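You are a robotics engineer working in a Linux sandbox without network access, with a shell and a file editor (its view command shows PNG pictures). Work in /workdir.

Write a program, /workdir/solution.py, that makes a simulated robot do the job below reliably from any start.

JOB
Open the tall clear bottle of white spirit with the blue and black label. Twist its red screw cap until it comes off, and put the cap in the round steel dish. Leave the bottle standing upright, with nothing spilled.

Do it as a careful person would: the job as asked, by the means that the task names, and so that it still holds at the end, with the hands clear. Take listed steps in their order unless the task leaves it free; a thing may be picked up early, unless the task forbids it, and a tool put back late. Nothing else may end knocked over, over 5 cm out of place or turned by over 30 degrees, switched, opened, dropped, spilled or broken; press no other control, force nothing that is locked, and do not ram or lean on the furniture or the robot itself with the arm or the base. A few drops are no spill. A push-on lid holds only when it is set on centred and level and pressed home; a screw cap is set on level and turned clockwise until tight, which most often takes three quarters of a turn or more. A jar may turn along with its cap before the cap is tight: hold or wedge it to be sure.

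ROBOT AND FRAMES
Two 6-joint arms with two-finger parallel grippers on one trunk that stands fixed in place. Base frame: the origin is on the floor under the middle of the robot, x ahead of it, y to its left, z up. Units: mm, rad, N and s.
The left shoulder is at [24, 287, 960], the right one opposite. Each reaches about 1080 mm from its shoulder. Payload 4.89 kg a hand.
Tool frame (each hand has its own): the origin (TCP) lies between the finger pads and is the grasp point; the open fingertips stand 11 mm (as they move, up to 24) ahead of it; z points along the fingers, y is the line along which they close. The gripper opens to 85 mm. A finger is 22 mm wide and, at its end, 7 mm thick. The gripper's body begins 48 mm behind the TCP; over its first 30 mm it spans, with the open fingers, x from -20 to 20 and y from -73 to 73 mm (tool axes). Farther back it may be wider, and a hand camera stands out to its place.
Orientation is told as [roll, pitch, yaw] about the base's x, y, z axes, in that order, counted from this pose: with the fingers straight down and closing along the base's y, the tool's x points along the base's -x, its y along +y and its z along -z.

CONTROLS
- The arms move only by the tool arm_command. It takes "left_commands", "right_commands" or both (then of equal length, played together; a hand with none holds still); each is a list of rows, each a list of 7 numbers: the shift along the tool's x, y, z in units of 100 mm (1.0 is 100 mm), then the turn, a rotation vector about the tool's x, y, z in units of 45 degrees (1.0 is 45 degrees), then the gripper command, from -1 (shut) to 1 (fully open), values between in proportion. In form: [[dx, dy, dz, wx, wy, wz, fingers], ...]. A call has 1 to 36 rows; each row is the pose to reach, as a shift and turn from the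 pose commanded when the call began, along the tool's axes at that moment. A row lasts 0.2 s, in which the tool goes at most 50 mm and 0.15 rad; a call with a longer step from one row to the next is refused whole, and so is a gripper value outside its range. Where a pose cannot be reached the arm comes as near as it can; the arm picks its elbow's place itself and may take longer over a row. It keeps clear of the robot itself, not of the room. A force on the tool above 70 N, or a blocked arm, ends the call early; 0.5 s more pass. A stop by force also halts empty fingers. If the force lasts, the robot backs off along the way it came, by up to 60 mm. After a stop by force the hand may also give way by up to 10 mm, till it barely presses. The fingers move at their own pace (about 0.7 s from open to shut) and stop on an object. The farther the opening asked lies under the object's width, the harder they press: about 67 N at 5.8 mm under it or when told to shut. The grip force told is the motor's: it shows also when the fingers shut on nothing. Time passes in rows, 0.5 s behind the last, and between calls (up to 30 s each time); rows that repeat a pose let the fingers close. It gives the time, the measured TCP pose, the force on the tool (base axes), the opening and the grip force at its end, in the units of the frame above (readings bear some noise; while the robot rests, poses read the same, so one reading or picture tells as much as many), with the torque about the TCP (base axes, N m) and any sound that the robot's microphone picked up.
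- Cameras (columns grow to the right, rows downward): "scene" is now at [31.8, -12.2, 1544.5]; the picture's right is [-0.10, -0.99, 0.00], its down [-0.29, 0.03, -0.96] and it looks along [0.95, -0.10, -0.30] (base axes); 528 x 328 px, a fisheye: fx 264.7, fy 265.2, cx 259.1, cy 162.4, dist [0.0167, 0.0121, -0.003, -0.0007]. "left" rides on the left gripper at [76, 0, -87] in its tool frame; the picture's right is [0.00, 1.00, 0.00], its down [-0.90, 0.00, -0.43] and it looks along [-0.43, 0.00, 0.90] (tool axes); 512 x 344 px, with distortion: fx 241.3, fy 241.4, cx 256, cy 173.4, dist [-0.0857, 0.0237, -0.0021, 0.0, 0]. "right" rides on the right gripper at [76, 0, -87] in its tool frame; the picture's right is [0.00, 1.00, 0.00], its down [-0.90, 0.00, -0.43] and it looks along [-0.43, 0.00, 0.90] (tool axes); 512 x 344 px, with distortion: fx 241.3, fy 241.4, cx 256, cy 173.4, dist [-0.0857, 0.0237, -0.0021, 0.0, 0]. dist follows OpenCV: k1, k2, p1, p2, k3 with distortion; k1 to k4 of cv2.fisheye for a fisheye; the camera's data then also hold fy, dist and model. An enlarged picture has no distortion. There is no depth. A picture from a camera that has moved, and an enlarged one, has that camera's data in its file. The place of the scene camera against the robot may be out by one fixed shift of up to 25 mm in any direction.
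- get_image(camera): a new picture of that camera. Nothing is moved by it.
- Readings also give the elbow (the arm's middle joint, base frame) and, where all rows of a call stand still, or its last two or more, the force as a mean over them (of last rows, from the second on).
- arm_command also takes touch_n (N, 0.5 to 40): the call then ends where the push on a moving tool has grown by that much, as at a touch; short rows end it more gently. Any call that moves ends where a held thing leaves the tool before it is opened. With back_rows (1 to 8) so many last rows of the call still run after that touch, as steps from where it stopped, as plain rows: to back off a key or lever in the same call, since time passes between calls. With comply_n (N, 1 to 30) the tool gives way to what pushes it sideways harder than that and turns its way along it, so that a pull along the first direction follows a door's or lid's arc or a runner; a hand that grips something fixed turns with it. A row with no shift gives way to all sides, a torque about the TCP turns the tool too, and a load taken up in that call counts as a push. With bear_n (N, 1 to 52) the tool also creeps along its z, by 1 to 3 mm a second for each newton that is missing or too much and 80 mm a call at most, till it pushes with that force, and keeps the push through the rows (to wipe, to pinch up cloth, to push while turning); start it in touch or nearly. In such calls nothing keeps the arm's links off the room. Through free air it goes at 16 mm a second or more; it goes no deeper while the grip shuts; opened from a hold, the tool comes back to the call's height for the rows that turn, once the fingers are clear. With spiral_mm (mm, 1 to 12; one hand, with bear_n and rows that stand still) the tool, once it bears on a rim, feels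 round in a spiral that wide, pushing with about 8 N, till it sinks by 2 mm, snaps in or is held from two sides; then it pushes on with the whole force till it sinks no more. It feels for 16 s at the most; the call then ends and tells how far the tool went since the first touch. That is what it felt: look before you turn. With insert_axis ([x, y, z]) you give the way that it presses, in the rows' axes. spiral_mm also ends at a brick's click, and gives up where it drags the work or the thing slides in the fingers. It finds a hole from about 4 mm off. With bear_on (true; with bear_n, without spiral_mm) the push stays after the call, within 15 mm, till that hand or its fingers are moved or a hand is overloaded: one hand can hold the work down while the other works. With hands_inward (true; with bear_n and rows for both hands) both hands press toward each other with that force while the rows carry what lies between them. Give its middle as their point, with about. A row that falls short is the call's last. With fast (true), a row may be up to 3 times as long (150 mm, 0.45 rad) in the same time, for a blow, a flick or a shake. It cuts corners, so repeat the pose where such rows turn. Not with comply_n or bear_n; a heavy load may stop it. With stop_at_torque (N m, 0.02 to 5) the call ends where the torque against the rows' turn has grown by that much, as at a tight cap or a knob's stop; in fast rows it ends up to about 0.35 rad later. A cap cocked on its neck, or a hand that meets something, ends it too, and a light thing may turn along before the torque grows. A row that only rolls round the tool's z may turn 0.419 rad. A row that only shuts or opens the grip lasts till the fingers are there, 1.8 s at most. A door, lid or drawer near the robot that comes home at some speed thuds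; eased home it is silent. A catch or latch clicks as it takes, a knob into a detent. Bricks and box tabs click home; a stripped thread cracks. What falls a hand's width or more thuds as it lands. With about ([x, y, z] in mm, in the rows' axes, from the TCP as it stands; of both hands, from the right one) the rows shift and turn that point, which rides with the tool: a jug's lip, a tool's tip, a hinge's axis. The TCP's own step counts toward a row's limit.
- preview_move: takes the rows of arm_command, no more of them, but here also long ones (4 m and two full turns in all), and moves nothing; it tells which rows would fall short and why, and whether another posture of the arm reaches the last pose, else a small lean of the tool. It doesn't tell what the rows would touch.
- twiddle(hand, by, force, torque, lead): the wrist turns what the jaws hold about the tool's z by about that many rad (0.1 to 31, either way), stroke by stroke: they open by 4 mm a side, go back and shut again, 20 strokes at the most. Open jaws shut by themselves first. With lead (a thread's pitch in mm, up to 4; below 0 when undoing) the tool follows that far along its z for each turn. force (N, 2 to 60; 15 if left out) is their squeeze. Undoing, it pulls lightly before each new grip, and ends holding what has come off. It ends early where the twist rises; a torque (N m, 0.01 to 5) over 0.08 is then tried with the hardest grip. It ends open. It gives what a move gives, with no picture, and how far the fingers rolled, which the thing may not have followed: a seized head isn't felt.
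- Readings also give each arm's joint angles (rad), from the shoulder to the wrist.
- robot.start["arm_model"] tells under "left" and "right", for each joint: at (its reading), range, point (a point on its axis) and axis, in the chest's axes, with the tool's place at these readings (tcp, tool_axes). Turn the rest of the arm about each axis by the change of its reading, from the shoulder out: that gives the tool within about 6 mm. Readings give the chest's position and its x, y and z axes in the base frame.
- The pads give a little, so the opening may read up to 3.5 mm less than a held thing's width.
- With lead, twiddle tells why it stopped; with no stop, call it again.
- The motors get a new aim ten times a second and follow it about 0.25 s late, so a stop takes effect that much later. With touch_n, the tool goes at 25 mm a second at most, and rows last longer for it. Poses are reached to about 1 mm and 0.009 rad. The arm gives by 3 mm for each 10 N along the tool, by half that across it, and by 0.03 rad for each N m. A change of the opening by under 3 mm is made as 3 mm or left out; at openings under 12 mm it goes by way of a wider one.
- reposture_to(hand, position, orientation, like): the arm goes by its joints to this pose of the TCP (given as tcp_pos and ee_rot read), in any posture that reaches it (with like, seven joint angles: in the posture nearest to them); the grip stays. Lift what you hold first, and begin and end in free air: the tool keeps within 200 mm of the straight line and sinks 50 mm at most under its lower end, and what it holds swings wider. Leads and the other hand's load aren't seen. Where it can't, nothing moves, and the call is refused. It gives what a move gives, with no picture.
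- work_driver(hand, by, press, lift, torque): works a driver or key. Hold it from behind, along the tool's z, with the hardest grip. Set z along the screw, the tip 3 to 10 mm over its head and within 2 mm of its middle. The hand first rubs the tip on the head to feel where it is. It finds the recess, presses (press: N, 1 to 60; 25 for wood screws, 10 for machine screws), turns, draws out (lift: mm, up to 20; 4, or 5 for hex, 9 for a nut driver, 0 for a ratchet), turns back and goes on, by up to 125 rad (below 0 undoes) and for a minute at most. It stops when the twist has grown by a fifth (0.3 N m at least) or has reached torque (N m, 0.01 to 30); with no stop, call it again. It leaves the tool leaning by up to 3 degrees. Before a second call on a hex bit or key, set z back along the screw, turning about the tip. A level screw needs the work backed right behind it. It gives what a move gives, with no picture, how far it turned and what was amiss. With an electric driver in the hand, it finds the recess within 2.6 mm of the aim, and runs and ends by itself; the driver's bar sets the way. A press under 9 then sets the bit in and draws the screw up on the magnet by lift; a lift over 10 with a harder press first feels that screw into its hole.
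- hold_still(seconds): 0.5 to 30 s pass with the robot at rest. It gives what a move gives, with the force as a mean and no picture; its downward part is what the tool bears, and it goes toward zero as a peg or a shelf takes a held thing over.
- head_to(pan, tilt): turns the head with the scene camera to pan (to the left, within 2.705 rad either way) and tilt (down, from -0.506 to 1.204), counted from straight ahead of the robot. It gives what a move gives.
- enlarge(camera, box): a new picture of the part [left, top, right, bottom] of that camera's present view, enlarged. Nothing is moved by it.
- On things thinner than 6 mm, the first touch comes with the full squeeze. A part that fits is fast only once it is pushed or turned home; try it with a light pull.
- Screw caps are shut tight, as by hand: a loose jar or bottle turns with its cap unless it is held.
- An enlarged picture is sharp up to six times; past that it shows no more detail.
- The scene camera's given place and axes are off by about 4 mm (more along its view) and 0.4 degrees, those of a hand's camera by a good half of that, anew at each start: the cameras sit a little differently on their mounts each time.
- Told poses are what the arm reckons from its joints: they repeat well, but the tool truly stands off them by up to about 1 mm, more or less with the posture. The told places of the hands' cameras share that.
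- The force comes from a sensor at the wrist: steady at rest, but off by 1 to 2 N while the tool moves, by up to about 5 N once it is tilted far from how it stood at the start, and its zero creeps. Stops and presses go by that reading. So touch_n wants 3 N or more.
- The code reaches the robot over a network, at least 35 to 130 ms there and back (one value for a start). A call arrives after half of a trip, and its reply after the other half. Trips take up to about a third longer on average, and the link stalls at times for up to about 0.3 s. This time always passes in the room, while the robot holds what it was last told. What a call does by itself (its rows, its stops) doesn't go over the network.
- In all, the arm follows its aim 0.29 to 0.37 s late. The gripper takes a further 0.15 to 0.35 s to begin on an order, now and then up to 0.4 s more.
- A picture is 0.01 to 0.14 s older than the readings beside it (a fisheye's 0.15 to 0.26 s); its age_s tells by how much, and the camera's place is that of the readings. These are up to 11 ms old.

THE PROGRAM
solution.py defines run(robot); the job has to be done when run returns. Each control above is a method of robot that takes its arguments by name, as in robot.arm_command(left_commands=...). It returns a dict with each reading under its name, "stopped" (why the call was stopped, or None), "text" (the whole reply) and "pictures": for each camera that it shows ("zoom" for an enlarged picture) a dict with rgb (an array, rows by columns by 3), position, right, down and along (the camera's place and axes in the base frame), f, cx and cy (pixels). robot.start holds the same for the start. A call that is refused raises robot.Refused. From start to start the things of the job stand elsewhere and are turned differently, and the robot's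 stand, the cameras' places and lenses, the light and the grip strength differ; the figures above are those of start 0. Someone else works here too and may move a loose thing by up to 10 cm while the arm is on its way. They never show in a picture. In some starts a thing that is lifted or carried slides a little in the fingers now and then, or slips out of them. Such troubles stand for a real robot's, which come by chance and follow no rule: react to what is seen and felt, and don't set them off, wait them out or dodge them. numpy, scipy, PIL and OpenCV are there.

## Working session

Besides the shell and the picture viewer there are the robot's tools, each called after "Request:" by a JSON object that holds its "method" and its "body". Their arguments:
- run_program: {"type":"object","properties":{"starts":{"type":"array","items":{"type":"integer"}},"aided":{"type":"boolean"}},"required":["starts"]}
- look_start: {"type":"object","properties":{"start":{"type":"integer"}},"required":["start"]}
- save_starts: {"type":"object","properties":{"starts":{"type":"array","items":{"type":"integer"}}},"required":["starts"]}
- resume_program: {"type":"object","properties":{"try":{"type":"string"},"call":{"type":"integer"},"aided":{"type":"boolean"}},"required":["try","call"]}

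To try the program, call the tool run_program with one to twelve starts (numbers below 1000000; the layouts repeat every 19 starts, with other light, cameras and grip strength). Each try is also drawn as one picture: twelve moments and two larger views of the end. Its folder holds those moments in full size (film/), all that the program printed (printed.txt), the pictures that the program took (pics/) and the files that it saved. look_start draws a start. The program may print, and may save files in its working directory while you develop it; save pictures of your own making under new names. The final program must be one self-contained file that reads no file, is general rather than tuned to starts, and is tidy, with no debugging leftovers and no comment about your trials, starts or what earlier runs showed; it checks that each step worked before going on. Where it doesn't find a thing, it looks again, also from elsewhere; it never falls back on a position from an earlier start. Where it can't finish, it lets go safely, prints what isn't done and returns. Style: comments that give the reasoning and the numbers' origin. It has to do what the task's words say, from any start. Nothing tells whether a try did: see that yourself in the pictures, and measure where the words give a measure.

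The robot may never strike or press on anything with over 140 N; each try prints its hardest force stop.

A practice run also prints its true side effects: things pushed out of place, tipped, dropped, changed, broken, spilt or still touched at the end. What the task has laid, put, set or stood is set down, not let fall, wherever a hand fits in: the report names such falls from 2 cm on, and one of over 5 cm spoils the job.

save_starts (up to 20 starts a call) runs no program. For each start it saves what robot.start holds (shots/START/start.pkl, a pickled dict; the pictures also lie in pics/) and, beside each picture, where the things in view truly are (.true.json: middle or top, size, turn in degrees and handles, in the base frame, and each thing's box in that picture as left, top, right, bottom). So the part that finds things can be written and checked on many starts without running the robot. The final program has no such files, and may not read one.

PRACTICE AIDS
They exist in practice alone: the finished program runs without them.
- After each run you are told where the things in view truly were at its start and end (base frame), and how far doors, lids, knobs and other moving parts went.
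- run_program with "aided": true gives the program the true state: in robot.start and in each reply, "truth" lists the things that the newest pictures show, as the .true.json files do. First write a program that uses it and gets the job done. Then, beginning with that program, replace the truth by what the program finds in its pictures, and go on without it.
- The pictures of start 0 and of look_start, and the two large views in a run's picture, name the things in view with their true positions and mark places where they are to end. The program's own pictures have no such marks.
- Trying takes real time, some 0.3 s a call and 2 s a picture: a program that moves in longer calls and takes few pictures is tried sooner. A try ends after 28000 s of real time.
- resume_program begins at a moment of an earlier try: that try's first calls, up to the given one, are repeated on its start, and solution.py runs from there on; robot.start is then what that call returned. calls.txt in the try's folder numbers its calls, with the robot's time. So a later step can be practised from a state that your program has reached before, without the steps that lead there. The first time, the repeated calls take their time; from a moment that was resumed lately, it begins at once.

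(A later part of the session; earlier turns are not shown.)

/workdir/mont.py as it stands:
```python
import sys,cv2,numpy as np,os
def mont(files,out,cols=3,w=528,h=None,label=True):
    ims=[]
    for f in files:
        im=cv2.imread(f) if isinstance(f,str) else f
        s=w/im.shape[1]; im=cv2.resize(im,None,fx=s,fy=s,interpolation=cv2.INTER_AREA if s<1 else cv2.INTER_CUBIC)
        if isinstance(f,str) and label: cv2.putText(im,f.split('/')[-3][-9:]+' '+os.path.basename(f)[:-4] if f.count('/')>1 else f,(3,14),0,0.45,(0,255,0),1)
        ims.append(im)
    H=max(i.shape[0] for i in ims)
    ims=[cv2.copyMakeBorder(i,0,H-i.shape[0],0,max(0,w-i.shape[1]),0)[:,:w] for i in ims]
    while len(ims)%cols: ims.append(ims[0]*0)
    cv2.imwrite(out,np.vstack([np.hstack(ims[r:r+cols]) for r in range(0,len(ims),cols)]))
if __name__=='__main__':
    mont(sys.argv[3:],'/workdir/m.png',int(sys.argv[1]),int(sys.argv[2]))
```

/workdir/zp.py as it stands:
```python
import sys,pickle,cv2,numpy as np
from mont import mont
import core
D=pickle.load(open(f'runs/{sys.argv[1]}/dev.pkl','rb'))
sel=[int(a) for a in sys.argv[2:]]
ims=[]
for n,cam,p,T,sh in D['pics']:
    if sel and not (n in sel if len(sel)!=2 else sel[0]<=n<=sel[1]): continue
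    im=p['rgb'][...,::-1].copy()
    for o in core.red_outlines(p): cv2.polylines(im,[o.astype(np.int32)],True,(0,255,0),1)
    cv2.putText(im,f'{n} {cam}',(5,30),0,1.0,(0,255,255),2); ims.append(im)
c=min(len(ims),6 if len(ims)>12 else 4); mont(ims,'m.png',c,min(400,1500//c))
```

Request:
{"method": "run_program", "body": {"starts": [0,1,3,4,5,6,8,10,12,13,15,17], "aided": true}}

```text
start 0: the program ran to its end; ended at 95 s after 87 calls; force stops 0; side effects: none; picture: runs/013_start0/film.png
truly, at the start (base frame, mm): white spirit bottle middle [766.0, -44.0, 921.0], turned 141.0 degrees; steel parts dish middle [825.0, -230.0, 821.0], turned 71.0 degrees; lid middle [766.0, -44.0, 1035.0], turned 141.0 degrees
truly, at the end (base frame, mm): white spirit bottle middle [768.0, -44.0, 921.0], turned 142.0 degrees; steel parts dish middle [825.0, -230.0, 821.0], turned 71.0 degrees
truly, parts that move: spare bar clamp pad slides from -3 (shut) to 28 (open) mm: 0 at the start, 0 to 0 on the way, 0 at the end; spare bar clamp jaw slides from 30 (shut) to 325 (open) mm: 60 at the start, 60 to 60 on the way, 60 at the end; spare bar clamp clutch lever turns from 0 (shut) to 14 (open) degrees: -0 at the start, -0 to -0 on the way, -0 at the end; bar clamp screw handle turns from -432 (shut) to 4032 (open) degrees: 0 at the start, 0 to 0 on the way, 0 at the end; bar clamp pad slides from -3 (shut) to 28 (open) mm: 0 at the start, 0 to 0 on the way, 0 at the end; bar clamp clutch lever turns from 0 (shut) to 14 (open) degrees: -0 at the start, -0 to -0 on the way, -0 at the end; bar clamp jaw slides from 30 (shut) to 325 (open) mm: 122.5 at the start, 122.5 to 122.5 on the way, 122.5 at the end
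Done: the cap is in the dish, and the open bottle stands in its place.

start 1: the program ran to its end; ended at 144 s after 120 calls; force stops 0; side effects: none; picture: runs/013_start1/film.png
truly, at the start (base frame, mm): white spirit bottle middle [848.0, 130.0, 921.0], turned -97.0 degrees; steel parts dish middle [823.0, -143.0, 821.0], turned -150.0 degrees
truly, at the end (base frame, mm): white spirit bottle middle [852.0, 127.0, 921.0], turned -96.0 degrees; steel parts dish middle [823.0, -143.0, 821.0], turned -150.0 degrees
truly, parts that move: spare bar clamp screw handle turns from -432 (shut) to 4032 (open) degrees: 0 at the start, 0 to 0 on the way, 0 at the end; spare bar clamp clutch lever turns from 0 (shut) to 14 (open) degrees: -0 at the start, -0 to -0 on the way, -0 at the end; spare bar clamp jaw slides from 30 (shut) to 325 (open) mm: 60 at the start, 60 to 60 on the way, 60 at the end; bar clamp screw handle turns from -432 (shut) to 4032 (open) degrees: 0 at the start, 0 to 0 on the way, 0 at the end; spare bar clamp pad slides from -3 (shut) to 28 (open) mm: 0 at the start, 0 to 0 on the way, 0 at the end; bar clamp pad slides from -3 (shut) to 28 (open) mm: 0 at the start, 0 to 0 on the way, 0 at the end; bar clamp clutch lever turns from 0 (shut) to 14 (open) degrees: -0 at the start, -0 to -0 on the way, -0 at the end; bar clamp jaw slides from 30 (shut) to 325 (open) mm: 122.5 at the start, 122.5 to 122.5 on the way, 122.5 at the end
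Done: the cap is in the dish, and the open bottle stands in its place.

start 3: the program ran to its end; ended at 137 s after 117 calls; force stops 0; side effects: none; picture: runs/013_start3/film.png
truly, at the start (base frame, mm): white spirit bottle middle [858.0, 132.0, 921.0], turned 172.0 degrees; steel parts dish middle [794.0, -482.0, 821.0], turned 78.0 degrees
truly, at the end (base frame, mm): white spirit bottle middle [857.0, 132.0, 921.0], turned 175.0 degrees; steel parts dish middle [794.0, -482.0, 821.0], turned 78.0 degrees
truly, parts that move: spare bar clamp screw handle turns from -432 (shut) to 4032 (open) degrees: 0 at the start, 0 to 0 on the way, 0 at the end; spare bar clamp clutch lever turns from 0 (shut) to 14 (open) degrees: -0 at the start, -0 to -0 on the way, -0 at the end; spare bar clamp jaw slides from 30 (shut) to 325 (open) mm: 60 at the start, 60 to 60 on the way, 60 at the end; bar clamp screw handle turns from -432 (shut) to 4032 (open) degrees: 0 at the start, 0 to 0 on the way, 0 at the end; spare bar clamp pad slides from -3 (shut) to 28 (open) mm: 0 at the start, 0 to 0 on the way, 0 at the end
Done: the cap is in the dish, and the open bottle stands in its place.

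start 4: the program ran to its end; ended at 166 s after 148 calls; force stops 0; side effects: none; picture: runs/013_start4/film.png
truly, at the start (base frame, mm): white spirit bottle middle [909.0, -102.0, 921.0], turned -167.0 degrees; steel parts dish middle [748.0, 32.0, 821.0], turned 21.0 degrees
truly, at the end (base frame, mm): white spirit bottle middle [914.0, -102.0, 921.0], turned -166.0 degrees; steel parts dish middle [748.0, 32.0, 821.0], turned 21.0 degrees
truly, parts that move: spare bar clamp pad slides from -3 (shut) to 28 (open) mm: 0 at the start, 0 to 0 on the way, 0 at the end; spare bar clamp jaw slides from 30 (shut) to 325 (open) mm: 60 at the start, 60 to 60 on the way, 60 at the end; spare bar clamp clutch lever turns from 0 (shut) to 14 (open) degrees: -0 at the start, -0 to -0 on the way, -0 at the end; bar clamp screw handle turns from -432 (shut) to 4032 (open) degrees: 0 at the start, 0 to 0 on the way, 0 at the end; spare bar clamp screw handle turns from -432 (shut) to 4032 (open) degrees: 0 at the start, 0 to 0 on the way, 0 at the end; bar clamp jaw slides from 30 (shut) to 325 (open) mm: 122.5 at the start, 122.5 to 122.5 on the way, 122.5 at the end; bar clamp clutch lever turns from 0 (shut) to 14 (open) degrees: -0 at the start, -0 to -0 on the way, -0 at the end; bar clamp pad slides from -3 (shut) to 28 (open) mm: 0 at the start, 0 to 0 on the way, 0 at the end
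Done: the cap is in the dish, and the open bottle stands in its place.

start 5: the program ran to its end; ended at 179 s after 147 calls; force stops 0; side effects: none; picture: runs/013_start5/film.png
truly, at the start (base frame, mm): white spirit bottle middle [998.0, -101.0, 921.0], turned -91.0 degrees; steel parts dish middle [810.0, -184.0, 821.0], turned 117.0 degrees
truly, at the end (base frame, mm): white spirit bottle middle [1008.0, -99.0, 921.0], turned -72.0 degrees; steel parts dish middle [810.0, -184.0, 821.0], turned 117.0 degrees
truly, parts that move: bar clamp screw handle turns from -432 (shut) to 4032 (open) degrees: 0 at the start, 0 to 0 on the way, 0 at the end; spare bar clamp jaw slides from 30 (shut) to 325 (open) mm: 60 at the start, 60 to 60 on the way, 60 at the end; spare bar clamp clutch lever turns from 0 (shut) to 14 (open) degrees: -0 at the start, -0 to -0 on the way, -0 at the end; spare bar clamp screw handle turns from -432 (shut) to 4032 (open) degrees: 0 at the start, 0 to 0 on the way, 0 at the end; bar clamp clutch lever turns from 0 (shut) to 14 (open) degrees: -0 at the start, -0 to -0 on the way, -0 at the end; bar clamp pad slides from -3 (shut) to 28 (open) mm: 0 at the start, 0 to 0 on the way, 0 at the end; bar clamp jaw slides from 30 (shut) to 325 (open) mm: 122.5 at the start, 122.5 to 122.5 on the way, 122.5 at the end; caliper slider slides from 0 (shut) to 150 (open) mm: 0 at the start, 0 to 0 on the way, 0 at the end
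Done: the cap is in the dish, and the open bottle stands in its place.

start 6: the program ran to its end; ended at 139 s after 123 calls; force stops 0; side effects: none; picture: runs/013_start6/film.png
truly, at the start (base frame, mm): white spirit bottle middle [961.0, 75.0, 921.0], turned -5.0 degrees; steel parts dish middle [815.0, -131.0, 821.0], turned -139.0 degrees
truly, at the end (base frame, mm): white spirit bottle middle [962.0, 73.0, 921.0], turned -5.0 degrees; steel parts dish middle [815.0, -131.0, 821.0], turned -139.0 degrees
truly, parts that move: spare bar clamp clutch lever turns from 0 (shut) to 14 (open) degrees: -0 at the start, -0 to -0 on the way, -0 at the end; spare bar clamp jaw slides from 30 (shut) to 325 (open) mm: 60 at the start, 60 to 60 on the way, 60 at the end; spare bar clamp screw handle turns from -432 (shut) to 4032 (open) degrees: 0 at the start, 0 to 0 on the way, 0 at the end; spare bar clamp pad slides from -3 (shut) to 28 (open) mm: 0 at the start, 0 to 0 on the way, 0 at the end; bar clamp screw handle turns from -432 (shut) to 4032 (open) degrees: 0 at the start, 0 to 0 on the way, 0 at the end; bar clamp clutch lever turns from 0 (shut) to 14 (open) degrees: -0 at the start, -0 to -0 on the way, -0 at the end; caliper slider slides from 0 (shut) to 150 (open) mm: 0 at the start, 0 to 0 on the way, 0 at the end; bar clamp pad slides from -3 (shut) to 28 (open) mm: 0 at the start, 0 to 0 on the way, 0 at the end
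Done: the cap is in the dish, and the open bottle stands in its place.

start 8: the program ran to its end; ended at 283 s after 300 calls; force stops 0; side effects: none; picture: runs/013_start8/film.png
truly, at the start (base frame, mm): white spirit bottle middle [885.0, 79.0, 921.0], turned 33.0 degrees; steel parts dish middle [884.0, -386.0, 821.0], turned 53.0 degrees
truly, at the end (base frame, mm): white spirit bottle middle [903.0, 72.0, 921.0], turned 33.0 degrees; steel parts dish middle [884.0, -386.0, 821.0], turned 53.0 degrees
truly, parts that move: spare bar clamp screw handle turns from -432 (shut) to 4032 (open) degrees: 0 at the start, 0 to 0 on the way, 0 at the end; spare bar clamp clutch lever turns from 0 (shut) to 14 (open) degrees: -0 at the start, -0 to -0 on the way, -0 at the end; spare bar clamp jaw slides from 30 (shut) to 325 (open) mm: 60 at the start, 60 to 60 on the way, 60 at the end; spare bar clamp pad slides from -3 (shut) to 28 (open) mm: 0 at the start, 0 to 0 on the way, 0 at the end; bar clamp screw handle turns from -432 (shut) to 4032 (open) degrees: 0 at the start, 0 to 0 on the way, 0 at the end; bar clamp jaw slides from 30 (shut) to 325 (open) mm: 122.5 at the start, 122.5 to 122.5 on the way, 122.5 at the end
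Done: the cap is in the dish, and the open bottle stands in its place.

start 10: the program ran to its end; ended at 104 s after 89 calls; force stops 0; side effects: none; picture: runs/013_start10/film.png
truly, at the start (base frame, mm): white spirit bottle middle [822.0, 148.0, 921.0], turned -83.0 degrees; steel parts dish middle [800.0, -54.0, 821.0], turned -100.0 degrees; lid middle [822.0, 148.0, 1035.0], turned -83.0 degrees
truly, at the end (base frame, mm): white spirit bottle middle [825.0, 146.0, 921.0], turned -85.0 degrees; steel parts dish middle [800.0, -54.0, 821.0], turned -100.0 degrees
truly, parts that move: spare bar clamp clutch lever turns from 0 (shut) to 14 (open) degrees: -0 at the start, -0 to -0 on the way, -0 at the end; spare bar clamp jaw slides from 30 (shut) to 325 (open) mm: 60 at the start, 60 to 60 on the way, 60 at the end; spare bar clamp screw handle turns from -432 (shut) to 4032 (open) degrees: 0 at the start, 0 to 0 on the way, 0 at the end; bar clamp screw handle turns from -432 (shut) to 4032 (open) degrees: 0 at the start, 0 to 0 on the way, 0 at the end; spare bar clamp pad slides from -3 (shut) to 28 (open) mm: 0 at the start, 0 to 0 on the way, 0 at the end
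Done: the cap is in the dish, and the open bottle stands in its place.

start 12: the program ran to its end; ended at 207 s after 191 calls; force stops 0; side effects: none; picture: runs/013_start12/film.png
truly, at the start (base frame, mm): white spirit bottle middle [905.0, -140.0, 921.0], turned -28.0 degrees; steel parts dish middle [889.0, -462.0, 821.0], turned 18.0 degrees
truly, at the end (base frame, mm): white spirit bottle middle [907.0, -140.0, 921.0], turned -18.0 degrees; steel parts dish middle [889.0, -462.0, 821.0], turned 18.0 degrees
truly, parts that move: spare bar clamp pad slides from -3 (shut) to 28 (open) mm: 0 at the start, 0 to 0 on the way, 0 at the end; spare bar clamp jaw slides from 30 (shut) to 325 (open) mm: 60 at the start, 60 to 60 on the way, 60 at the end; spare bar clamp clutch lever turns from 0 (shut) to 14 (open) degrees: -0 at the start, -0 to -0 on the way, -0 at the end; bar clamp screw handle turns from -432 (shut) to 4032 (open) degrees: 0 at the start, 0 to 0 on the way, 0 at the end; spare bar clamp screw handle turns from -432 (shut) to 4032 (open) degrees: 0 at the start, 0 to 0 on the way, 0 at the end; bar clamp pad slides from -3 (shut) to 28 (open) mm: 0 at the start, 0 to 0 on the way, 0 at the end; bar clamp clutch lever turns from 0 (shut) to 14 (open) degrees: -0 at the start, -0 to -0 on the way, -0 at the end; bar clamp jaw slides from 30 (shut) to 325 (open) mm: 122.5 at the start, 122.5 to 122.5 on the way, 122.5 at the end
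Done: the cap is in the dish, and the open bottle stands in its place.

start 13: the program ran to its end; ended at 148 s after 127 calls; force stops 0; side effects: none; picture: runs/013_start13/film.png
truly, at the start (base frame, mm): white spirit bottle middle [1019.0, -23.0, 921.0], turned 96.0 degrees; steel parts dish middle [863.0, -239.0, 821.0], turned 61.0 degrees
truly, at the end (base frame, mm): white spirit bottle middle [1024.0, -21.0, 921.0], turned 98.0 degrees; steel parts dish middle [863.0, -239.0, 821.0], turned 61.0 degrees
truly, parts that move: bar clamp screw handle turns from -432 (shut) to 4032 (open) degrees: 0 at the start, 0 to 0 on the way, 0 at the end; spare bar clamp jaw slides from 30 (shut) to 325 (open) mm: 60 at the start, 60 to 60 on the way, 60 at the end; spare bar clamp clutch lever turns from 0 (shut) to 14 (open) degrees: -0 at the start, -0 to -0 on the way, -0 at the end; spare bar clamp screw handle turns from -432 (shut) to 4032 (open) degrees: 0 at the start, 0 to 0 on the way, 0 at the end; bar clamp clutch lever turns from 0 (shut) to 14 (open) degrees: -0 at the start, -0 to -0 on the way, -0 at the end; bar clamp jaw slides from 30 (shut) to 325 (open) mm: 122.5 at the start, 122.5 to 122.5 on the way, 122.5 at the end; caliper power button slides from 0 (shut) to 1 (open) mm: -0 at the start, -0 to -0 on the way, -0 at the end; caliper slider slides from 0 (shut) to 150 (open) mm: 0 at the start, 0 to 0 on the way, 0 at the end
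Done: the cap is in the dish, and the open bottle stands in its place.

start 15: the program ran to its end; ended at 278 s after 262 calls; force stops 0; side effects: spirit/cap is still touched; picture: runs/013_start15/film.png
truly, at the start (base frame, mm): white spirit bottle middle [1013.0, -83.0, 921.0], turned -101.0 degrees; steel parts dish middle [804.0, -108.0, 821.0], turned 170.0 degrees
truly, at the end (base frame, mm): white spirit bottle middle [1050.0, -99.0, 921.0], turned -101.0 degrees; steel parts dish middle [793.0, -92.0, 821.0], turned 166.0 degrees; lid middle [885.0, -151.0, 974.0], turned 82.0 degrees; sanding block middle [1025.0, -270.0, 815.0], turned -82.0 degrees; bar clamp screw handle middle [1164.0, -179.0, 813.0], turned to 0.0 degrees (shut -432.0, open 4032.0); spare bar clamp pad middle [1013.0, 169.0, 813.0], slid to 0.0 (shut -3.0, open 28.0); bar clamp pad middle [1206.0, -286.0, 813.0], slid to 0.0 (shut -3.0, open 28.0); bar clamp clutch lever middle [1231.0, -229.0, 813.0], turned to -0.0 degrees (shut 0.0, open 14.0); torn glue card middle [1056.0, -447.0, 800.0], turned -15.0 degrees; bar clamp jaw middle [1245.0, -241.0, 813.0], slid to 122.5 (shut 30.0, open 325.0); pencil stub middle [1273.0, -173.0, 804.0], turned -96.0 degrees; spare bar clamp jaw middle [1066.0, 197.0, 813.0], slid to 60.0 (shut 30.0, open 325.0); spare bar clamp clutch lever middle [1057.0, 213.0, 813.0], turned to -0.0 degrees (shut 0.0, open 14.0); spare bar clamp middle [1053.0, 299.0, 813.0], turned -90.0 degrees; bar clamp middle [1219.0, -208.0, 813.0], turned -69.0 degrees; caliper zero button middle [1305.0, -53.0, 816.0], slid to -0.0 (shut 0.0, open 1.0)
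truly, parts that move: bar clamp screw handle turns from -432 (shut) to 4032 (open) degrees: 0 at the start, 0 to 0 on the way, 0 at the end; spare bar clamp pad slides from -3 (shut) to 28 (open) mm: 0 at the start, 0 to 0 on the way, 0 at the end; spare bar clamp jaw slides from 30 (shut) to 325 (open) mm: 60 at the start, 60 to 60 on the way, 60 at the end; spare bar clamp clutch lever turns from 0 (shut) to 14 (open) degrees: -0 at the start, -0 to -0 on the way, -0 at the end; spare bar clamp screw handle turns from -432 (shut) to 4032 (open) degrees: 0 at the start, 0 to 0 on the way, 0 at the end; bar clamp clutch lever turns from 0 (shut) to 14 (open) degrees: -0 at the start, -0 to -0 on the way, -0 at the end; bar clamp jaw slides from 30 (shut) to 325 (open) mm: 122.5 at the start, 122.5 to 122.5 on the way, 122.5 at the end; caliper slider slides from 0 (shut) to 150 (open) mm: 0 at the start, 0 to 0 on the way, 0 at the end
Not done: the cap isn't in the dish; the bottle isn't back in its place.

start 17: the program ran to its end; ended at 162 s after 128 calls; force stops 0; side effects: none; picture: runs/013_start17/film.png
truly, at the start (base frame, mm): white spirit bottle middle [980.0, 82.0, 921.0], turned 1.0 degrees; steel parts dish middle [853.0, -387.0, 821.0], turned 86.0 degrees
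truly, at the end (base frame, mm): white spirit bottle middle [981.0, 82.0, 921.0], turned 1.0 degrees; steel parts dish middle [853.0, -387.0, 821.0], turned 86.0 degrees
truly, parts that move: spare bar clamp screw handle turns from -432 (shut) to 4032 (open) degrees: 0 at the start, 0 to 0 on the way, 0 at the end; spare bar clamp clutch lever turns from 0 (shut) to 14 (open) degrees: -0 at the start, -0 to -0 on the way, -0 at the end; spare bar clamp jaw slides from 30 (shut) to 325 (open) mm: 60 at the start, 60 to 60 on the way, 60 at the end; spare bar clamp pad slides from -3 (shut) to 28 (open) mm: 0 at the start, 0 to 0 on the way, 0 at the end; bar clamp screw handle turns from -432 (shut) to 4032 (open) degrees: 0 at the start, 0 to 0 on the way, 0 at the end; caliper slider slides from 0 (shut) to 150 (open) mm: 0 at the start, 0 to 0 on the way, 0 at the end; bar clamp clutch lever turns from 0 (shut) to 14 (open) degrees: -0 at the start, -0 to -0 on the way, -0 at the end; caliper power button slides from 0 (shut) to 1 (open) mm: -0 at the start, -0 to -0 on the way, -0 at the end
Done: the cap is in the dish, and the open bottle stands in its place.
```

```bash
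cd /workdir && cat > lg.sh <<'EOF'
#!/bin/bash
# lg.sh RUN FROM TO : log lines between call numbers
awk -v a=${2:-0} -v b=${3:-9999} '{n=$1; sub("#","",n); if (n+0>=a && n+0<=b) print}' runs/$1/log.txt | sed -e 's/  */ /g' -e 's/\[ /[/g' -e 's/ \]/]/g' | cut -c1-${4:-170}
EOF
chmod +x lg.sh; grep -E "^#.*(plan|take_bottle|carry_bottle|put_cap|dish_pose|open_bottle|refind|return_b)" runs/013_start15/log.txt | sed -e 's/  */ /g' | cut -c1-150 | head -40
```

```text
#29 plan() -> (left,[ 860. -260. 1045.]) top [1017.2 -80.6 1045. ] err [ 4.2 2.4 -1. ] tilt 0 yaw -101.0
#50 take_bottle(left) -> True top [1014.5 -80.6 1046.2] err [-0.5 1.4 -0.8] tilt 1 yaw -101.0 tcp-axis(tool) [ 1.2 0.6 -3.2]
#65 carry_bottle(left,[ 860. -260. 1045.]) -> None top [ 862.3 -262.1 1046.2] err [-0.7 1.9 0.2] tilt 0 yaw -115.0
#66 plan() -> (left,[ 862.3 -262.1 1046.2]) top [ 862.3 -262.1 1046.2] err [-0.7 1.9 0.2] tilt 0 yaw -115.0
#80 take_bottle(left) -> True top [ 863.6 -262. 1046.2] err [-0.4 1. -0.8] tilt 0 yaw -115.0 tcp-axis(tool) [ 1.2 0.5 -3.4]
#93 open_bottle(right) -> None top [ 864.1 -262.6 1045.6] err [ 0.1 0.4 -1.4] tilt 0 yaw -115.0
#94 dish_pose(right) -> ((0.00,1.30,[ 881.1 -122. 825.6],arr),-7.75) score 0.51 rim [ 901.1 -122. 841.6] err [ 97.1 -14. ]
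#118 carry_bottle(left,[1020. -80. 1045.6]) -> None top [1050.5 -95.4 1045.6] err [ 0.5 2.6 -0.4] tilt 0 yaw -103.0
#131 refind_bottle() -> None top [1050.3 -95.6 1045.6] err [ 0.3 2.4 -0.4] tilt 0 yaw -103.0
#131 take_bottle(right) -> False top [1050.3 -95.6 1045.6] err [ 0.3 2.4 -0.4] tilt 0 yaw -103.0
#142 refind_bottle() -> None top [1051. -95.8 1045.6] err [ 1. 2.2 -0.4] tilt 0 yaw -102.0
#142 take_bottle(right) -> False top [1051. -95.8 1045.6] err [ 1. 2.2 -0.4] tilt 0 yaw -102.0
#153 refind_bottle() -> None top [1051.2 -95.7 1045.6] err [ 1.2 2.3 -0.4] tilt 0 yaw -102.0
#153 take_bottle(right) -> False top [1051.2 -95.7 1045.6] err [ 1.2 2.3 -0.4] tilt 0 yaw -102.0
#163 refind_bottle() -> None top [1051.1 -95.9 1045.6] err [ 1.1 3.1 -0.4] tilt 0 yaw -102.0
#163 take_bottle(right) -> False top [1051.1 -95.9 1045.6] err [ 1.1 3.1 -0.4] tilt 0 yaw -102.0
#174 refind_bottle() -> None top [1051.2 -95.8 1045.6] err [ 1.2 3.2 -0.4] tilt 0 yaw -102.0
#174 take_bottle(right) -> False top [1051.2 -95.8 1045.6] err [ 1.2 3.2 -0.4] tilt 0 yaw -102.0
#185 refind_bottle() -> None top [1051.4 -95.8 1045.6] err [ 1.4 3.2 -0.4] tilt 0 yaw -102.0
#185 take_bottle(right) -> False top [1051.4 -95.8 1045.6] err [ 1.4 3.2 -0.4] tilt 0 yaw -102.0
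#196 refind_bottle() -> None top [1051.2 -95.9 1045.6] err [ 1.2 3.1 -0.4] tilt 0 yaw -102.0
#196 take_bottle(right) -> False top [1051.2 -95.9 1045.6] err [ 1.2 3.1 -0.4] tilt 0 yaw -102.0
#207 refind_bottle() -> None top [1051.4 -96. 1045.6] err [ 1.4 3. -0.4] tilt 0 yaw -101.0
#207 take_bottle(right) -> False top [1051.4 -96. 1045.6] err [ 1.4 3. -0.4] tilt 0 yaw -101.0
#218 refind_bottle() -> None top [1051.3 -95.9 1045.6] err [ 1.3 3.1 -0.4] tilt 0 yaw -101.0
#218 take_bottle(right) -> False top [1051.3 -95.9 1045.6] err [ 1.3 3.1 -0.4] tilt 0 yaw -101.0
#229 refind_bottle() -> None top [1051.5 -96.1 1045.6] err [ 1.5 2.9 -0.4] tilt 0 yaw -101.0
#229 take_bottle(right) -> False top [1051.5 -96.1 1045.6] err [ 1.5 2.9 -0.4] tilt 0 yaw -101.0
#240 refind_bottle() -> None top [1051.5 -96.2 1045.6] err [ 1.5 2.8 -0.4] tilt 0 yaw -101.0
#240 take_bottle(right) -> False top [1051.5 -96.2 1045.6] err [ 1.5 2.8 -0.4] tilt 0 yaw -101.0
#251 refind_bottle() -> None top [1051.6 -96.3 1045.6] err [ 1.6 2.7 -0.4] tilt 0 yaw -101.0
#251 take_bottle(right) -> False top [1051.6 -96.3 1045.6] err [ 1.6 2.7 -0.4] tilt 0 yaw -101.0
#262 refind_bottle() -> None top [1051.6 -96.3 1045.6] err [ 1.6 2.7 -0.4] tilt 0 yaw -101.0
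#262 take_bottle(right) -> False top [1051.6 -96.3 1045.6] err [ 1.6 2.7 -0.4] tilt 0 yaw -101.0
```

```bash
cd /workdir && for s in 8 12 5; do echo == $s; grep -E "^#.*(take_bottle|carry_bottle|put_cap|open_bottle|refind|return_b)" runs/013_start$s/log.txt | sed -e 's/  */ /g' | cut -c1-130 | head -24; done
```

```text
== 8
#45 refind_bottle() -> None top [ 897.7 74.2 1042. ] err [12.7 -4.8 -4. ] tilt 0 yaw 33.0
#45 take_bottle(left) -> False top [ 897.7 74.2 1042. ] err [12.7 -4.8 -4. ] tilt 0 yaw 33.0
#60 take_bottle(left) -> True top [ 909.5 69.9 1042. ] err [18.5 -6.1 -6. ] tilt 3 yaw 33.0 tcp-axis(tool) [-1.5 0.4 4.2]
#76 carry_bottle(left,[ 830. -140. 1042.]) -> None top [ 826.1 -137.8 1042. ] err [ 7.1 -5.8 -4. ] tilt 0 yaw 19.0
#92 refind_bottle() -> None top [ 828.9 -138.4 1042. ] err [ 9.9 -6.4 -4. ] tilt 0 yaw 19.0
#92 take_bottle(left) -> False top [ 828.9 -138.4 1042. ] err [ 9.9 -6.4 -4. ] tilt 0 yaw 19.0
#108 refind_bottle() -> None top [ 828.8 -138.5 1042. ] err [ 9.8 -6.5 -4. ] tilt 0 yaw 19.0
#108 take_bottle(left) -> False top [ 828.8 -138.5 1042. ] err [ 9.8 -6.5 -4. ] tilt 0 yaw 19.0
#124 refind_bottle() -> None top [ 829. -138.5 1042. ] err [10. -6.5 -4. ] tilt 0 yaw 19.0
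#124 take_bottle(left) -> False top [ 829. -138.5 1042. ] err [10. -6.5 -4. ] tilt 0 yaw 19.0
#140 refind_bottle() -> None top [ 829.2 -138.7 1042. ] err [10.2 -6.7 -4. ] tilt 0 yaw 19.0
#140 take_bottle(left) -> False top [ 829.2 -138.7 1042. ] err [10.2 -6.7 -4. ] tilt 0 yaw 19.0
#156 refind_bottle() -> None top [ 829. -138.5 1042. ] err [10. -6.5 -4. ] tilt 0 yaw 19.0
#156 take_bottle(left) -> False top [ 829. -138.5 1042. ] err [10. -6.5 -4. ] tilt 0 yaw 19.0
#172 refind_bottle() -> None top [ 828.7 -138.4 1042. ] err [ 9.7 -6.4 -4. ] tilt 0 yaw 19.0
#172 take_bottle(left) -> False top [ 828.7 -138.4 1042. ] err [ 9.7 -6.4 -4. ] tilt 0 yaw 19.0
#188 refind_bottle() -> None top [ 829.1 -138.6 1042. ] err [10.1 -6.6 -4. ] tilt 0 yaw 19.0
#188 take_bottle(left) -> False top [ 829.1 -138.6 1042. ] err [10.1 -6.6 -4. ] tilt 0 yaw 19.0
#204 refind_bottle() -> None top [ 829.1 -138.5 1042. ] err [10.1 -6.5 -4. ] tilt 0 yaw 19.0
#204 take_bottle(left) -> False top [ 829.1 -138.5 1042. ] err [10.1 -6.5 -4. ] tilt 0 yaw 19.0
#220 refind_bottle() -> None top [ 829. -138.5 1042. ] err [10. -6.5 -4. ] tilt 0 yaw 19.0
#220 take_bottle(left) -> False top [ 829. -138.5 1042. ] err [10. -6.5 -4. ] tilt 0 yaw 19.0
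#236 refind_bottle() -> None top [ 828.7 -138.4 1042. ] err [ 9.7 -6.4 -4. ] tilt 0 yaw 19.0
#236 take_bottle(left) -> False top [ 828.7 -138.4 1042. ] err [ 9.7 -6.4 -4. ] tilt 0 yaw 19.0
== 12
#50 take_bottle(left) -> True top [ 908. -138.6 1045.2] err [ 1. 0.4 -1.8] tilt 0 yaw -27.0 tcp-axis(tool) [ 0.4 0.3 -1.2]
#55 carry_bottle(left,[ 840. -180. 1045.3]) -> None top [ 907.6 -137.3 1045.2] err [ 0.6 0.7 -0.8] tilt 0 yaw -25.0
#70 take_bottle(left) -> True top [ 909.8 -137.1 1045.2] err [ 0.8 -0.1 -1.8] tilt 0 yaw -23.0 tcp-axis(tool) [ 0.7 0.2 -1.9]
#77 carry_bottle(left,[ 840. -180. 1045.2]) -> None top [ 894.9 -146.1 1045.2] err [ 0.9 0.9 -0.8] tilt 0 yaw -20.0
#92 take_bottle(left) -> True top [ 898.4 -145.3 1045.2] err [ 1.4 0.7 -1.8] tilt 1 yaw -19.0 tcp-axis(tool) [ 0.6 0.8 -1.6]
#100 carry_bottle(left,[ 840. -180. 1045.2]) -> None top [ 839.1 -179. 1045.2] err [ 1.1 1. -0.8] tilt 0 yaw -21.0
#115 take_bottle(left) -> True top [ 839.8 -178.3 1045.2] err [-0.2 1.7 -1.8] tilt 0 yaw -21.0 tcp-axis(tool) [ 1.2 0.4 -3.4]
#128 open_bottle(right) -> None top [ 840.5 -178.6 1045. ] err [ 0.5 1.4 -2. ] tilt 0 yaw -21.0
#137 put_cap(right) -> True top [ 840.5 -178.6 1045. ] err [ 1.5 1.4 -2. ] tilt 0 yaw -21.0 lid [891.0, -464.0, 825.0] 0
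#149 carry_bottle(left,[ 908. -138.6 1045.2]) -> None top [ 841.7 -178. 1045. ] err [ 1.7 2. -1. ] tilt 0 yaw -23.0
#161 take_bottle(left) -> True top [ 841.7 -178.3 1045. ] err [ 0.7 1.7 -2. ] tilt 0 yaw -22.0 tcp-axis(tool) [ 0.8 1.2 -2.1]
#167 carry_bottle(left,[ 908. -138.6 1045.2]) -> None top [ 886.8 -152.3 1045. ] err [ 1.8 1.7 -1. ] tilt 0 yaw -20.0
#179 take_bottle(left) -> True top [ 886.8 -152.4 1045. ] err [ 0.8 0.6 -2. ] tilt 0 yaw -19.0 tcp-axis(tool) [ 0.7 0.5 -2. ]
#187 carry_bottle(left,[ 908. -138.6 1045.2]) -> None top [ 909. -138. 1045.] err [ 2. 2. -1.] tilt 0 yaw -18.0
#189 return_bottle() -> None top [ 909. -138. 1045.] err [ 2. 2. -1.] tilt 0 yaw -18.0
== 5
#50 take_bottle(left) -> True top [1009.8 -100. 1043.6] err [ 4.8 -2. -3.4] tilt 1 yaw -84.0 tcp-axis(tool) [ 0.1 -0.5 -0.3]
#66 carry_bottle(left,[ 780. -30. 1044.4]) -> None top [ 776.5 -27.9 1043.6] err [-0.5 0.1 -2.4] tilt 0 yaw -87.0
#81 take_bottle(left) -> True top [ 785.9 -26.9 1043.6] err [ 3.9 -0.9 -3.4] tilt 0 yaw -80.0 tcp-axis(tool) [ 0.2 0.1 -0.6]
#94 open_bottle(right) -> None top [ 781.7 -24.7 1043.2] err [ 0.7 -0.7 -3.8] tilt 0 yaw -76.0
#103 put_cap(right) -> True top [ 781.7 -24.7 1043.2] err [ 0.7 -0.7 -2.8] tilt 0 yaw -76.0 lid [812.0, -184.0, 825.0] 0
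#117 carry_bottle(left,[1009.8 -100. 1043.6]) -> None top [ 807.5 -23.3 1043.2] err [ 6.5 1.7 -2.8] tilt 0 yaw -75.0
#129 take_bottle(left) -> True top [ 807.4 -23.7 1043.2] err [ 2.4 -0.7 -3.8] tilt 0 yaw -74.0 tcp-axis(tool) [ 0.2 0.4 -0.5]
#143 carry_bottle(left,[1009.8 -100. 1043.6]) -> None top [1016.2 -97. 1043.2] err [ 8.2 2. -2.8] tilt 0 yaw -72.0
#145 return_bottle() -> None top [1016.2 -97. 1043.2] err [ 8.2 2. -2.8] tilt 0 yaw -72.0
```

```bash
cd /workdir && ./lg.sh 013_start15 93 118 175; python3 zp.py 013_start15 66 94 95 97 101 105 109 113
```

```text
 #93 108.4 arm r [864.1, -262.5, 1090.5] F [0.0, 0.0, -0.1] Mz 0.0 w 33.9 81.9 q 0.393 -2.587 
#93 unscrew(right) -> None top [864.1 -262.6 1045.6] err [0.1 0.4 -1.4] tilt 0 yaw -115.0
#93 open_bottle(right) -> None top [864.1 -262.6 1045.6] err [0.1 0.4 -1.4] tilt 0 yaw -115.0
#94 see_dish(scene) -> True score 0.51 rim [901.1 -122. 841.6] err [97.1 -14.]
#94 dish_pose(right) -> ((0.00,1.30,[881.1 -122. 825.6],arr),-7.75) score 0.51 rim [901.1 -122. 841.6] err [97.1 -14.]
#95 see_dish(scene) -> True score 0.51 rim [900.1 -120. 841.6] err [96.1 -12.]
 #96 110.1 arm l [863.0, -260.5, 936.2] F [-0.5, -1.0, -7.3] Mz 0.18 w 68.8 30.2 q 0.604 -0.054 
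#97 see_dish(scene) -> True score 0.54 rim [950.1 -145. 841.6] err [146.1 -37.]
 #98 113.8 arm l [807.6, -218.9, 937.2] F [-0.5, -1.0, -6.5] Mz 0.2 w 68.8 30.6 q 1.035 -0.056 
#99 see_dish(scene) -> True score 0.55 rim [868.1 -86. 841.6] err [64.1 22.]
 #100 117.3 arm l [868.2, -238.4, 935.6] F [-0.5, -0.8, -6.8] Mz 0.18 w 68.8 30.8 q 0.681 -0.059 
#101 see_dish(scene) -> True score 0.52 rim [954.1 -120. 841.6] err [150.1 -12.]
 #102 120.8 arm l [819.1, -199.3, 937.3] F [0.3, -3.2, -6.6] Mz 0.18 w 68.8 29.9 q 1.056 -0.063 
#103 see_dish(scene) -> True score 0.53 rim [887.1 -61. 841.6] err [84.1 46.]
 #104 124.2 arm l [877.8, -217.9, 936.9] F [-0.7, -1.0, -7.0] Mz 0.2 w 68.8 30.1 q 0.721 -0.061 
#105 see_dish(scene) -> True score 0.52 rim [967.1 -98. 841.6] err [164.1 9.]
 #106 128.3 arm l [829.6, -169.3, 935.6] F [0.3, -1.8, -6.5] Mz 0.22 w 68.8 29.6 q 1.103 -0.061 ["stopped in row 14 (left hand): TOUCH now lies on the row's line, as far along
#107 see_dish(scene) -> True score 0.52 rim [888.1 -27. 841.6] err [95.1 65.]
 #108 131.8 arm l [887.7, -188.2, 936.9] F [-0.7, -0.8, -7.0] Mz 0.19 w 68.8 30.1 q 0.789 -0.056 
#109 see_dish(scene) -> False score 0.50 rim [888.1 -27. 841.6] err [95.1 65.]
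 #110 135.9 arm l [958.9, -158.9, 937.3] F [-0.5, -1.6, -6.7] Mz 0.27 w 68.8 30.4 q 0.447 -0.056 
#111 see_dish(scene) -> True score 0.63 rim [794.1 -97. 841.6] err [1.1 -5.]
 #112 139.2 arm l [998.0, -119.5, 936.1] F [-0.1, -1.5, -6.6] Mz 0.23 w 68.8 29.9 q 0.26 -0.059 
#113 see_dish(scene) -> True score 0.62 rim [796.1 -92. 841.6] err [3.1 0.]
 #114 142.1 arm l [1018.0, -79.2, 936.1] F [-0.5, -2.1, -6.3] Mz 0.32 w 68.8 29.2 q 0.297 -0.049 
 #115 143.9 arm l [1017.9, -79.0, 931.1] F [-0.2, -1.1, -2.1] Mz 0.2 w 68.8 30.4 q 0.293 -0.049 ["stopped in row 6 (left hand): TOUCH now lies on the row's line, as far along 
 #116 145.6 arm l [1017.9, -78.9, 931.1] F [0.0, -1.3, 0.7] Mz 0.2 w 85.1 0.0 q 0.291 -0.049 
 #117 148.0 arm l [893.7, -14.4, 972.8] F [0.5, -1.8, 0.3] Mz 0.23 w 85.1 0.1 q 1.239 -0.059 
#118 see_bottle(left) -> True top [1050.5 -95.4 1045.6] err [0.5 2.6 -0.4] tilt 0 yaw -103.0
#118 release_bottle(left) -> None top [1050.5 -95.4 1045.6] err [0.5 2.6 -0.4] tilt 0 yaw -103.0
#118 carry_bottle(left,[1020. -80. 1045.6]) -> None top [1050.5 -95.4 1045.6] err [0.5 2.6 -0.4] tilt 0 yaw -103.0
```

View /workdir/m.png

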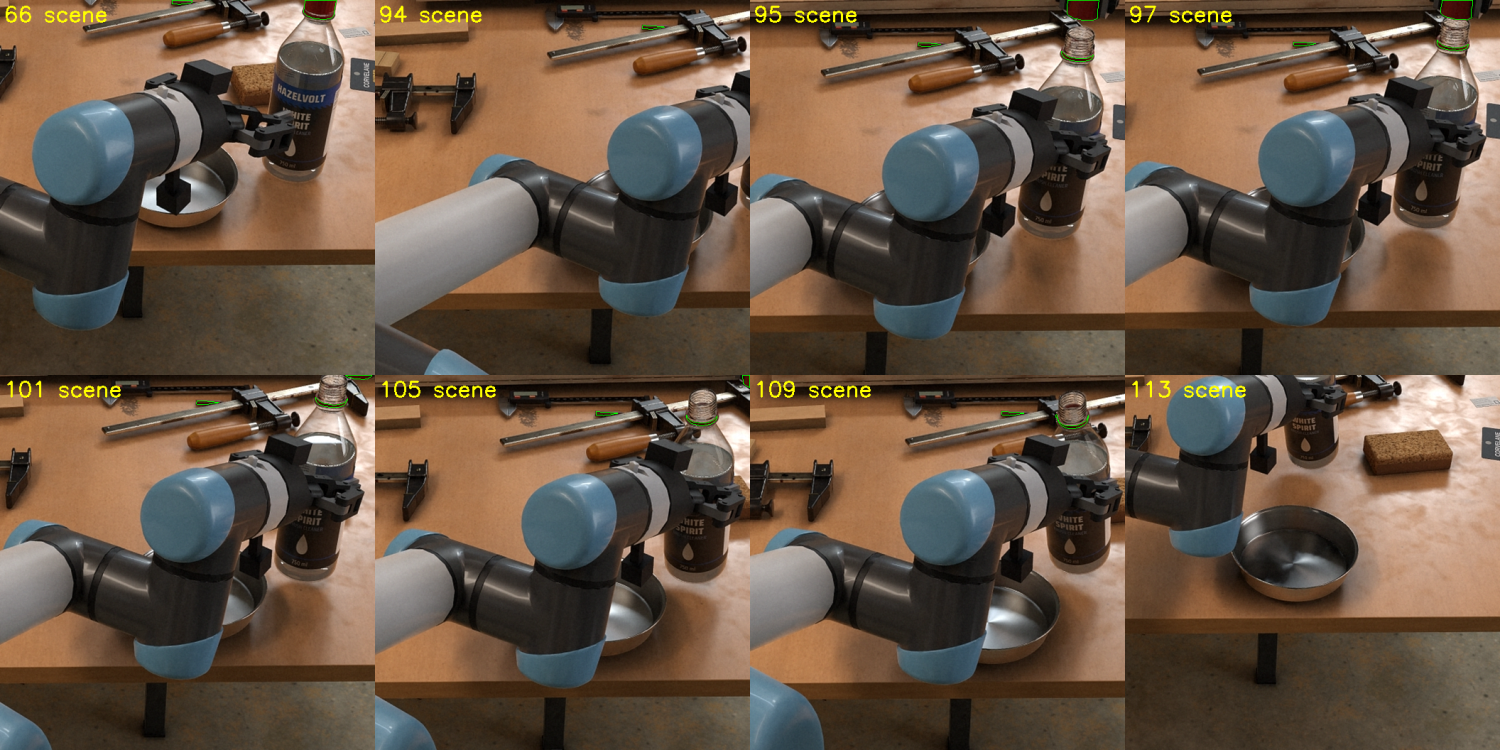

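```bash
cd /workdir && ./lg.sh 013_start12 50 55 130 | grep -v see_dish; ./lg.sh 013_start12 70 76 130 | grep -v see_dish;  ./lg.sh 013_start12 143 149 130 | grep -v see_dish; echo; ./lg.sh 013_start5 109 117 130 | grep -v see_dish; grep -h "see_dish(scene)" runs/013*/log.txt | sed -e 's/  */ /g' -e 's/\[ /[/g' | awk '{print $4,$6}' | sort | uniq -c | awk '{printf "%s%s:%s ", substr($2,1,1),$3,$1}'
```

```text
 #50 40.2 arm l [906.1, -138.1, 925.1] F [-0.3, -1.3, 4.1] Mz -0.18 w 70.7 29.3 q 0.866 -0.058 
#50 take_bottle(left) -> True top [908. -138.6 1045.2] err [1. 0.4 -1.8] tilt 0 yaw -27.0 tcp-axis(tool) [0.4 0.3 -1.2]
 #51 41.6 arm l [907.1, -137.9, 936.6] F [3.7, -0.7, -0.1] Mz -0.17 w 73.1 16.4 q 0.867 -0.058 
 #52 43.8 arm l [906.8, -137.8, 936.8] F [2.0, 0.5, 1.2] Mz -0.22 w 85.3 0.1 q 0.869 -0.058 
 #53 46.1 arm l [789.4, -60.6, 978.0] F [1.6, 0.5, 1.4] Mz -0.19 w 85.3 0.1 q 1.503 -0.07 
#55 see_bottle(left) -> True top [907.6 -137.3 1045.2] err [0.6 0.7 -0.8] tilt 0 yaw -25.0
#55 release_bottle(left) -> None top [907.6 -137.3 1045.2] err [0.6 0.7 -0.8] tilt 0 yaw -25.0
#55 carry_bottle(left,[840. -180. 1045.3]) -> None top [907.6 -137.3 1045.2] err [0.6 0.7 -0.8] tilt 0 yaw -25.0
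 #70 57.2 arm l [907.4, -135.7, 925.1] F [0.3, -0.9, 4.5] Mz -0.24 w 70.4 27.4 q 0.869 -0.058 
#70 take_bottle(left) -> True top [909.8 -137.1 1045.2] err [0.8 -0.1 -1.8] tilt 0 yaw -23.0 tcp-axis(tool) [0.7 0.2 -1.9]
 #71 59.5 arm l [908.6, -136.0, 936.8] F [1.2, 0.2, -5.6] Mz -0.15 w 70.0 27.0 q 0.867 -0.059 
 #73 61.3 arm l [893.7, -145.7, 938.1] F [1.5, -0.4, 1.9] Mz -0.15 w 72.4 1.2 q 0.908 -0.061 ["stopped in row 6 (left hand): TOUCH
 #74 65.1 arm l [893.8, -145.6, 936.6] F [1.9, 0.6, 1.1] Mz -0.23 w 85.3 0.1 q 0.908 -0.061 
 #75 67.4 arm l [779.9, -64.4, 977.4] F [1.5, -0.3, 1.1] Mz -0.12 w 85.3 0.1 q 1.525 -0.08 
 #143 148.6 arm r [449.1, -463.6, 1219.0] F [0.5, 0.0, 0.2] Mz 0.0 w 54.7 0.0 q 1.602 -0.466 
 #144 150.5 arm r [449.3, -463.7, 1219.0] F [0.7, 0.2, 0.2] Mz 0.0 w 84.7 0.1 q 1.602 -0.466 
 #146 151.9 arm l [837.5, -177.2, 939.3] F [3.8, 0.3, 2.6] Mz -0.28 w 72.1 0.7 q 1.051 -0.065 
 #147 154.5 arm l [837.6, -177.2, 939.2] F [2.4, 0.6, 1.7] Mz -0.31 w 85.3 0.2 q 1.051 -0.065 
 #148 156.9 arm l [727.1, -91.4, 978.9] F [1.3, 0.2, 1.4] Mz -0.18 w 85.3 0.0 q 1.621 -0.08 
#149 see_bottle(left) -> True top [841.7 -178. 1045.] err [1.7 2. -1.] tilt 0 yaw -23.0
#149 release_bottle(left) -> None top [841.7 -178. 1045.] err [1.7 2. -1.] tilt 0 yaw -23.0
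#149 carry_bottle(left,[908. -138.6 1045.2]) -> None top [841.7 -178. 1045.] err [1.7 2. -1.] tilt 0 yaw -23.0

 #109 131.1 arm r [451.2, -463.7, 1219.9] F [-0.4, -0.5, -0.2] Mz 0.0 w 55.1 0.1 q 1.599 -0.457 
 #110 132.9 arm r [451.5, -463.4, 1220.1] F [-0.3, -0.3, -0.2] Mz -0.01 w 85.3 0.0 q 1.595 -0.456 
 #112 134.3 arm l [782.3, -25.2, 934.5] F [0.1, 0.7, -11.6] Mz -0.02 w 69.5 19.7 q 1.592 -0.068 
 #114 136.0 arm l [797.2, -23.6, 937.4] F [2.1, 0.3, -2.2] Mz -0.06 w 72.7 1.1 q 1.548 -0.068 ["stopped in row 5 (left hand): TOUC
 #115 138.8 arm l [796.9, -23.6, 937.5] F [0.2, 1.8, -4.6] Mz -0.16 w 85.3 0.1 q 1.548 -0.07 
 #116 141.1 arm l [676.1, 48.0, 977.9] F [0.4, 1.0, -4.6] Mz -0.07 w 85.3 0.0 q 2.011 -0.091 
#117 see_bottle(left) -> True top [807.5 -23.3 1043.2] err [6.5 1.7 -2.8] tilt 0 yaw -75.0
#117 release_bottle(left) -> None top [807.5 -23.3 1043.2] err [6.5 1.7 -2.8] tilt 0 yaw -75.0
#117 carry_bottle(left,[1009.8 -100. 1043.6]) -> None top [807.5 -23.3 1043.2] err [6.5 1.7 -2.8] tilt 0 yaw -75.0
F0.38:2 F0.39:1 F0.42:1 F0.46:1 F0.47:2 F0.48:2 F0.50:2 T0.51:3 T0.52:4 T0.53:4 T0.54:1 T0.55:3 T0.56:7 T0.57:2 T0.58:2 T0.60:2 T0.61:2 T0.62:3 T0.63:6 T0.64:5 T0.65:1 T0.66:3 T0.67:4 T0.68:2 T0.69:2 T0.70:4 T0.71:7 T0.72:4 T0.73:3 T0.74:4 T0.75:4 T0.76:5 T0.77:1 T0.78:1 T0.79:3 T0.80:1 T0.81:6 T0.84:9 T0.85:2 T0.86:7 T0.87:6 T0.88:1 T0.89:2 T0.90:5 T0.91:12 T0.92:19 T0.93:5 T0.96:3 T0.97:6 T0.98:2 T0.99:6 T1.00:3 
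```

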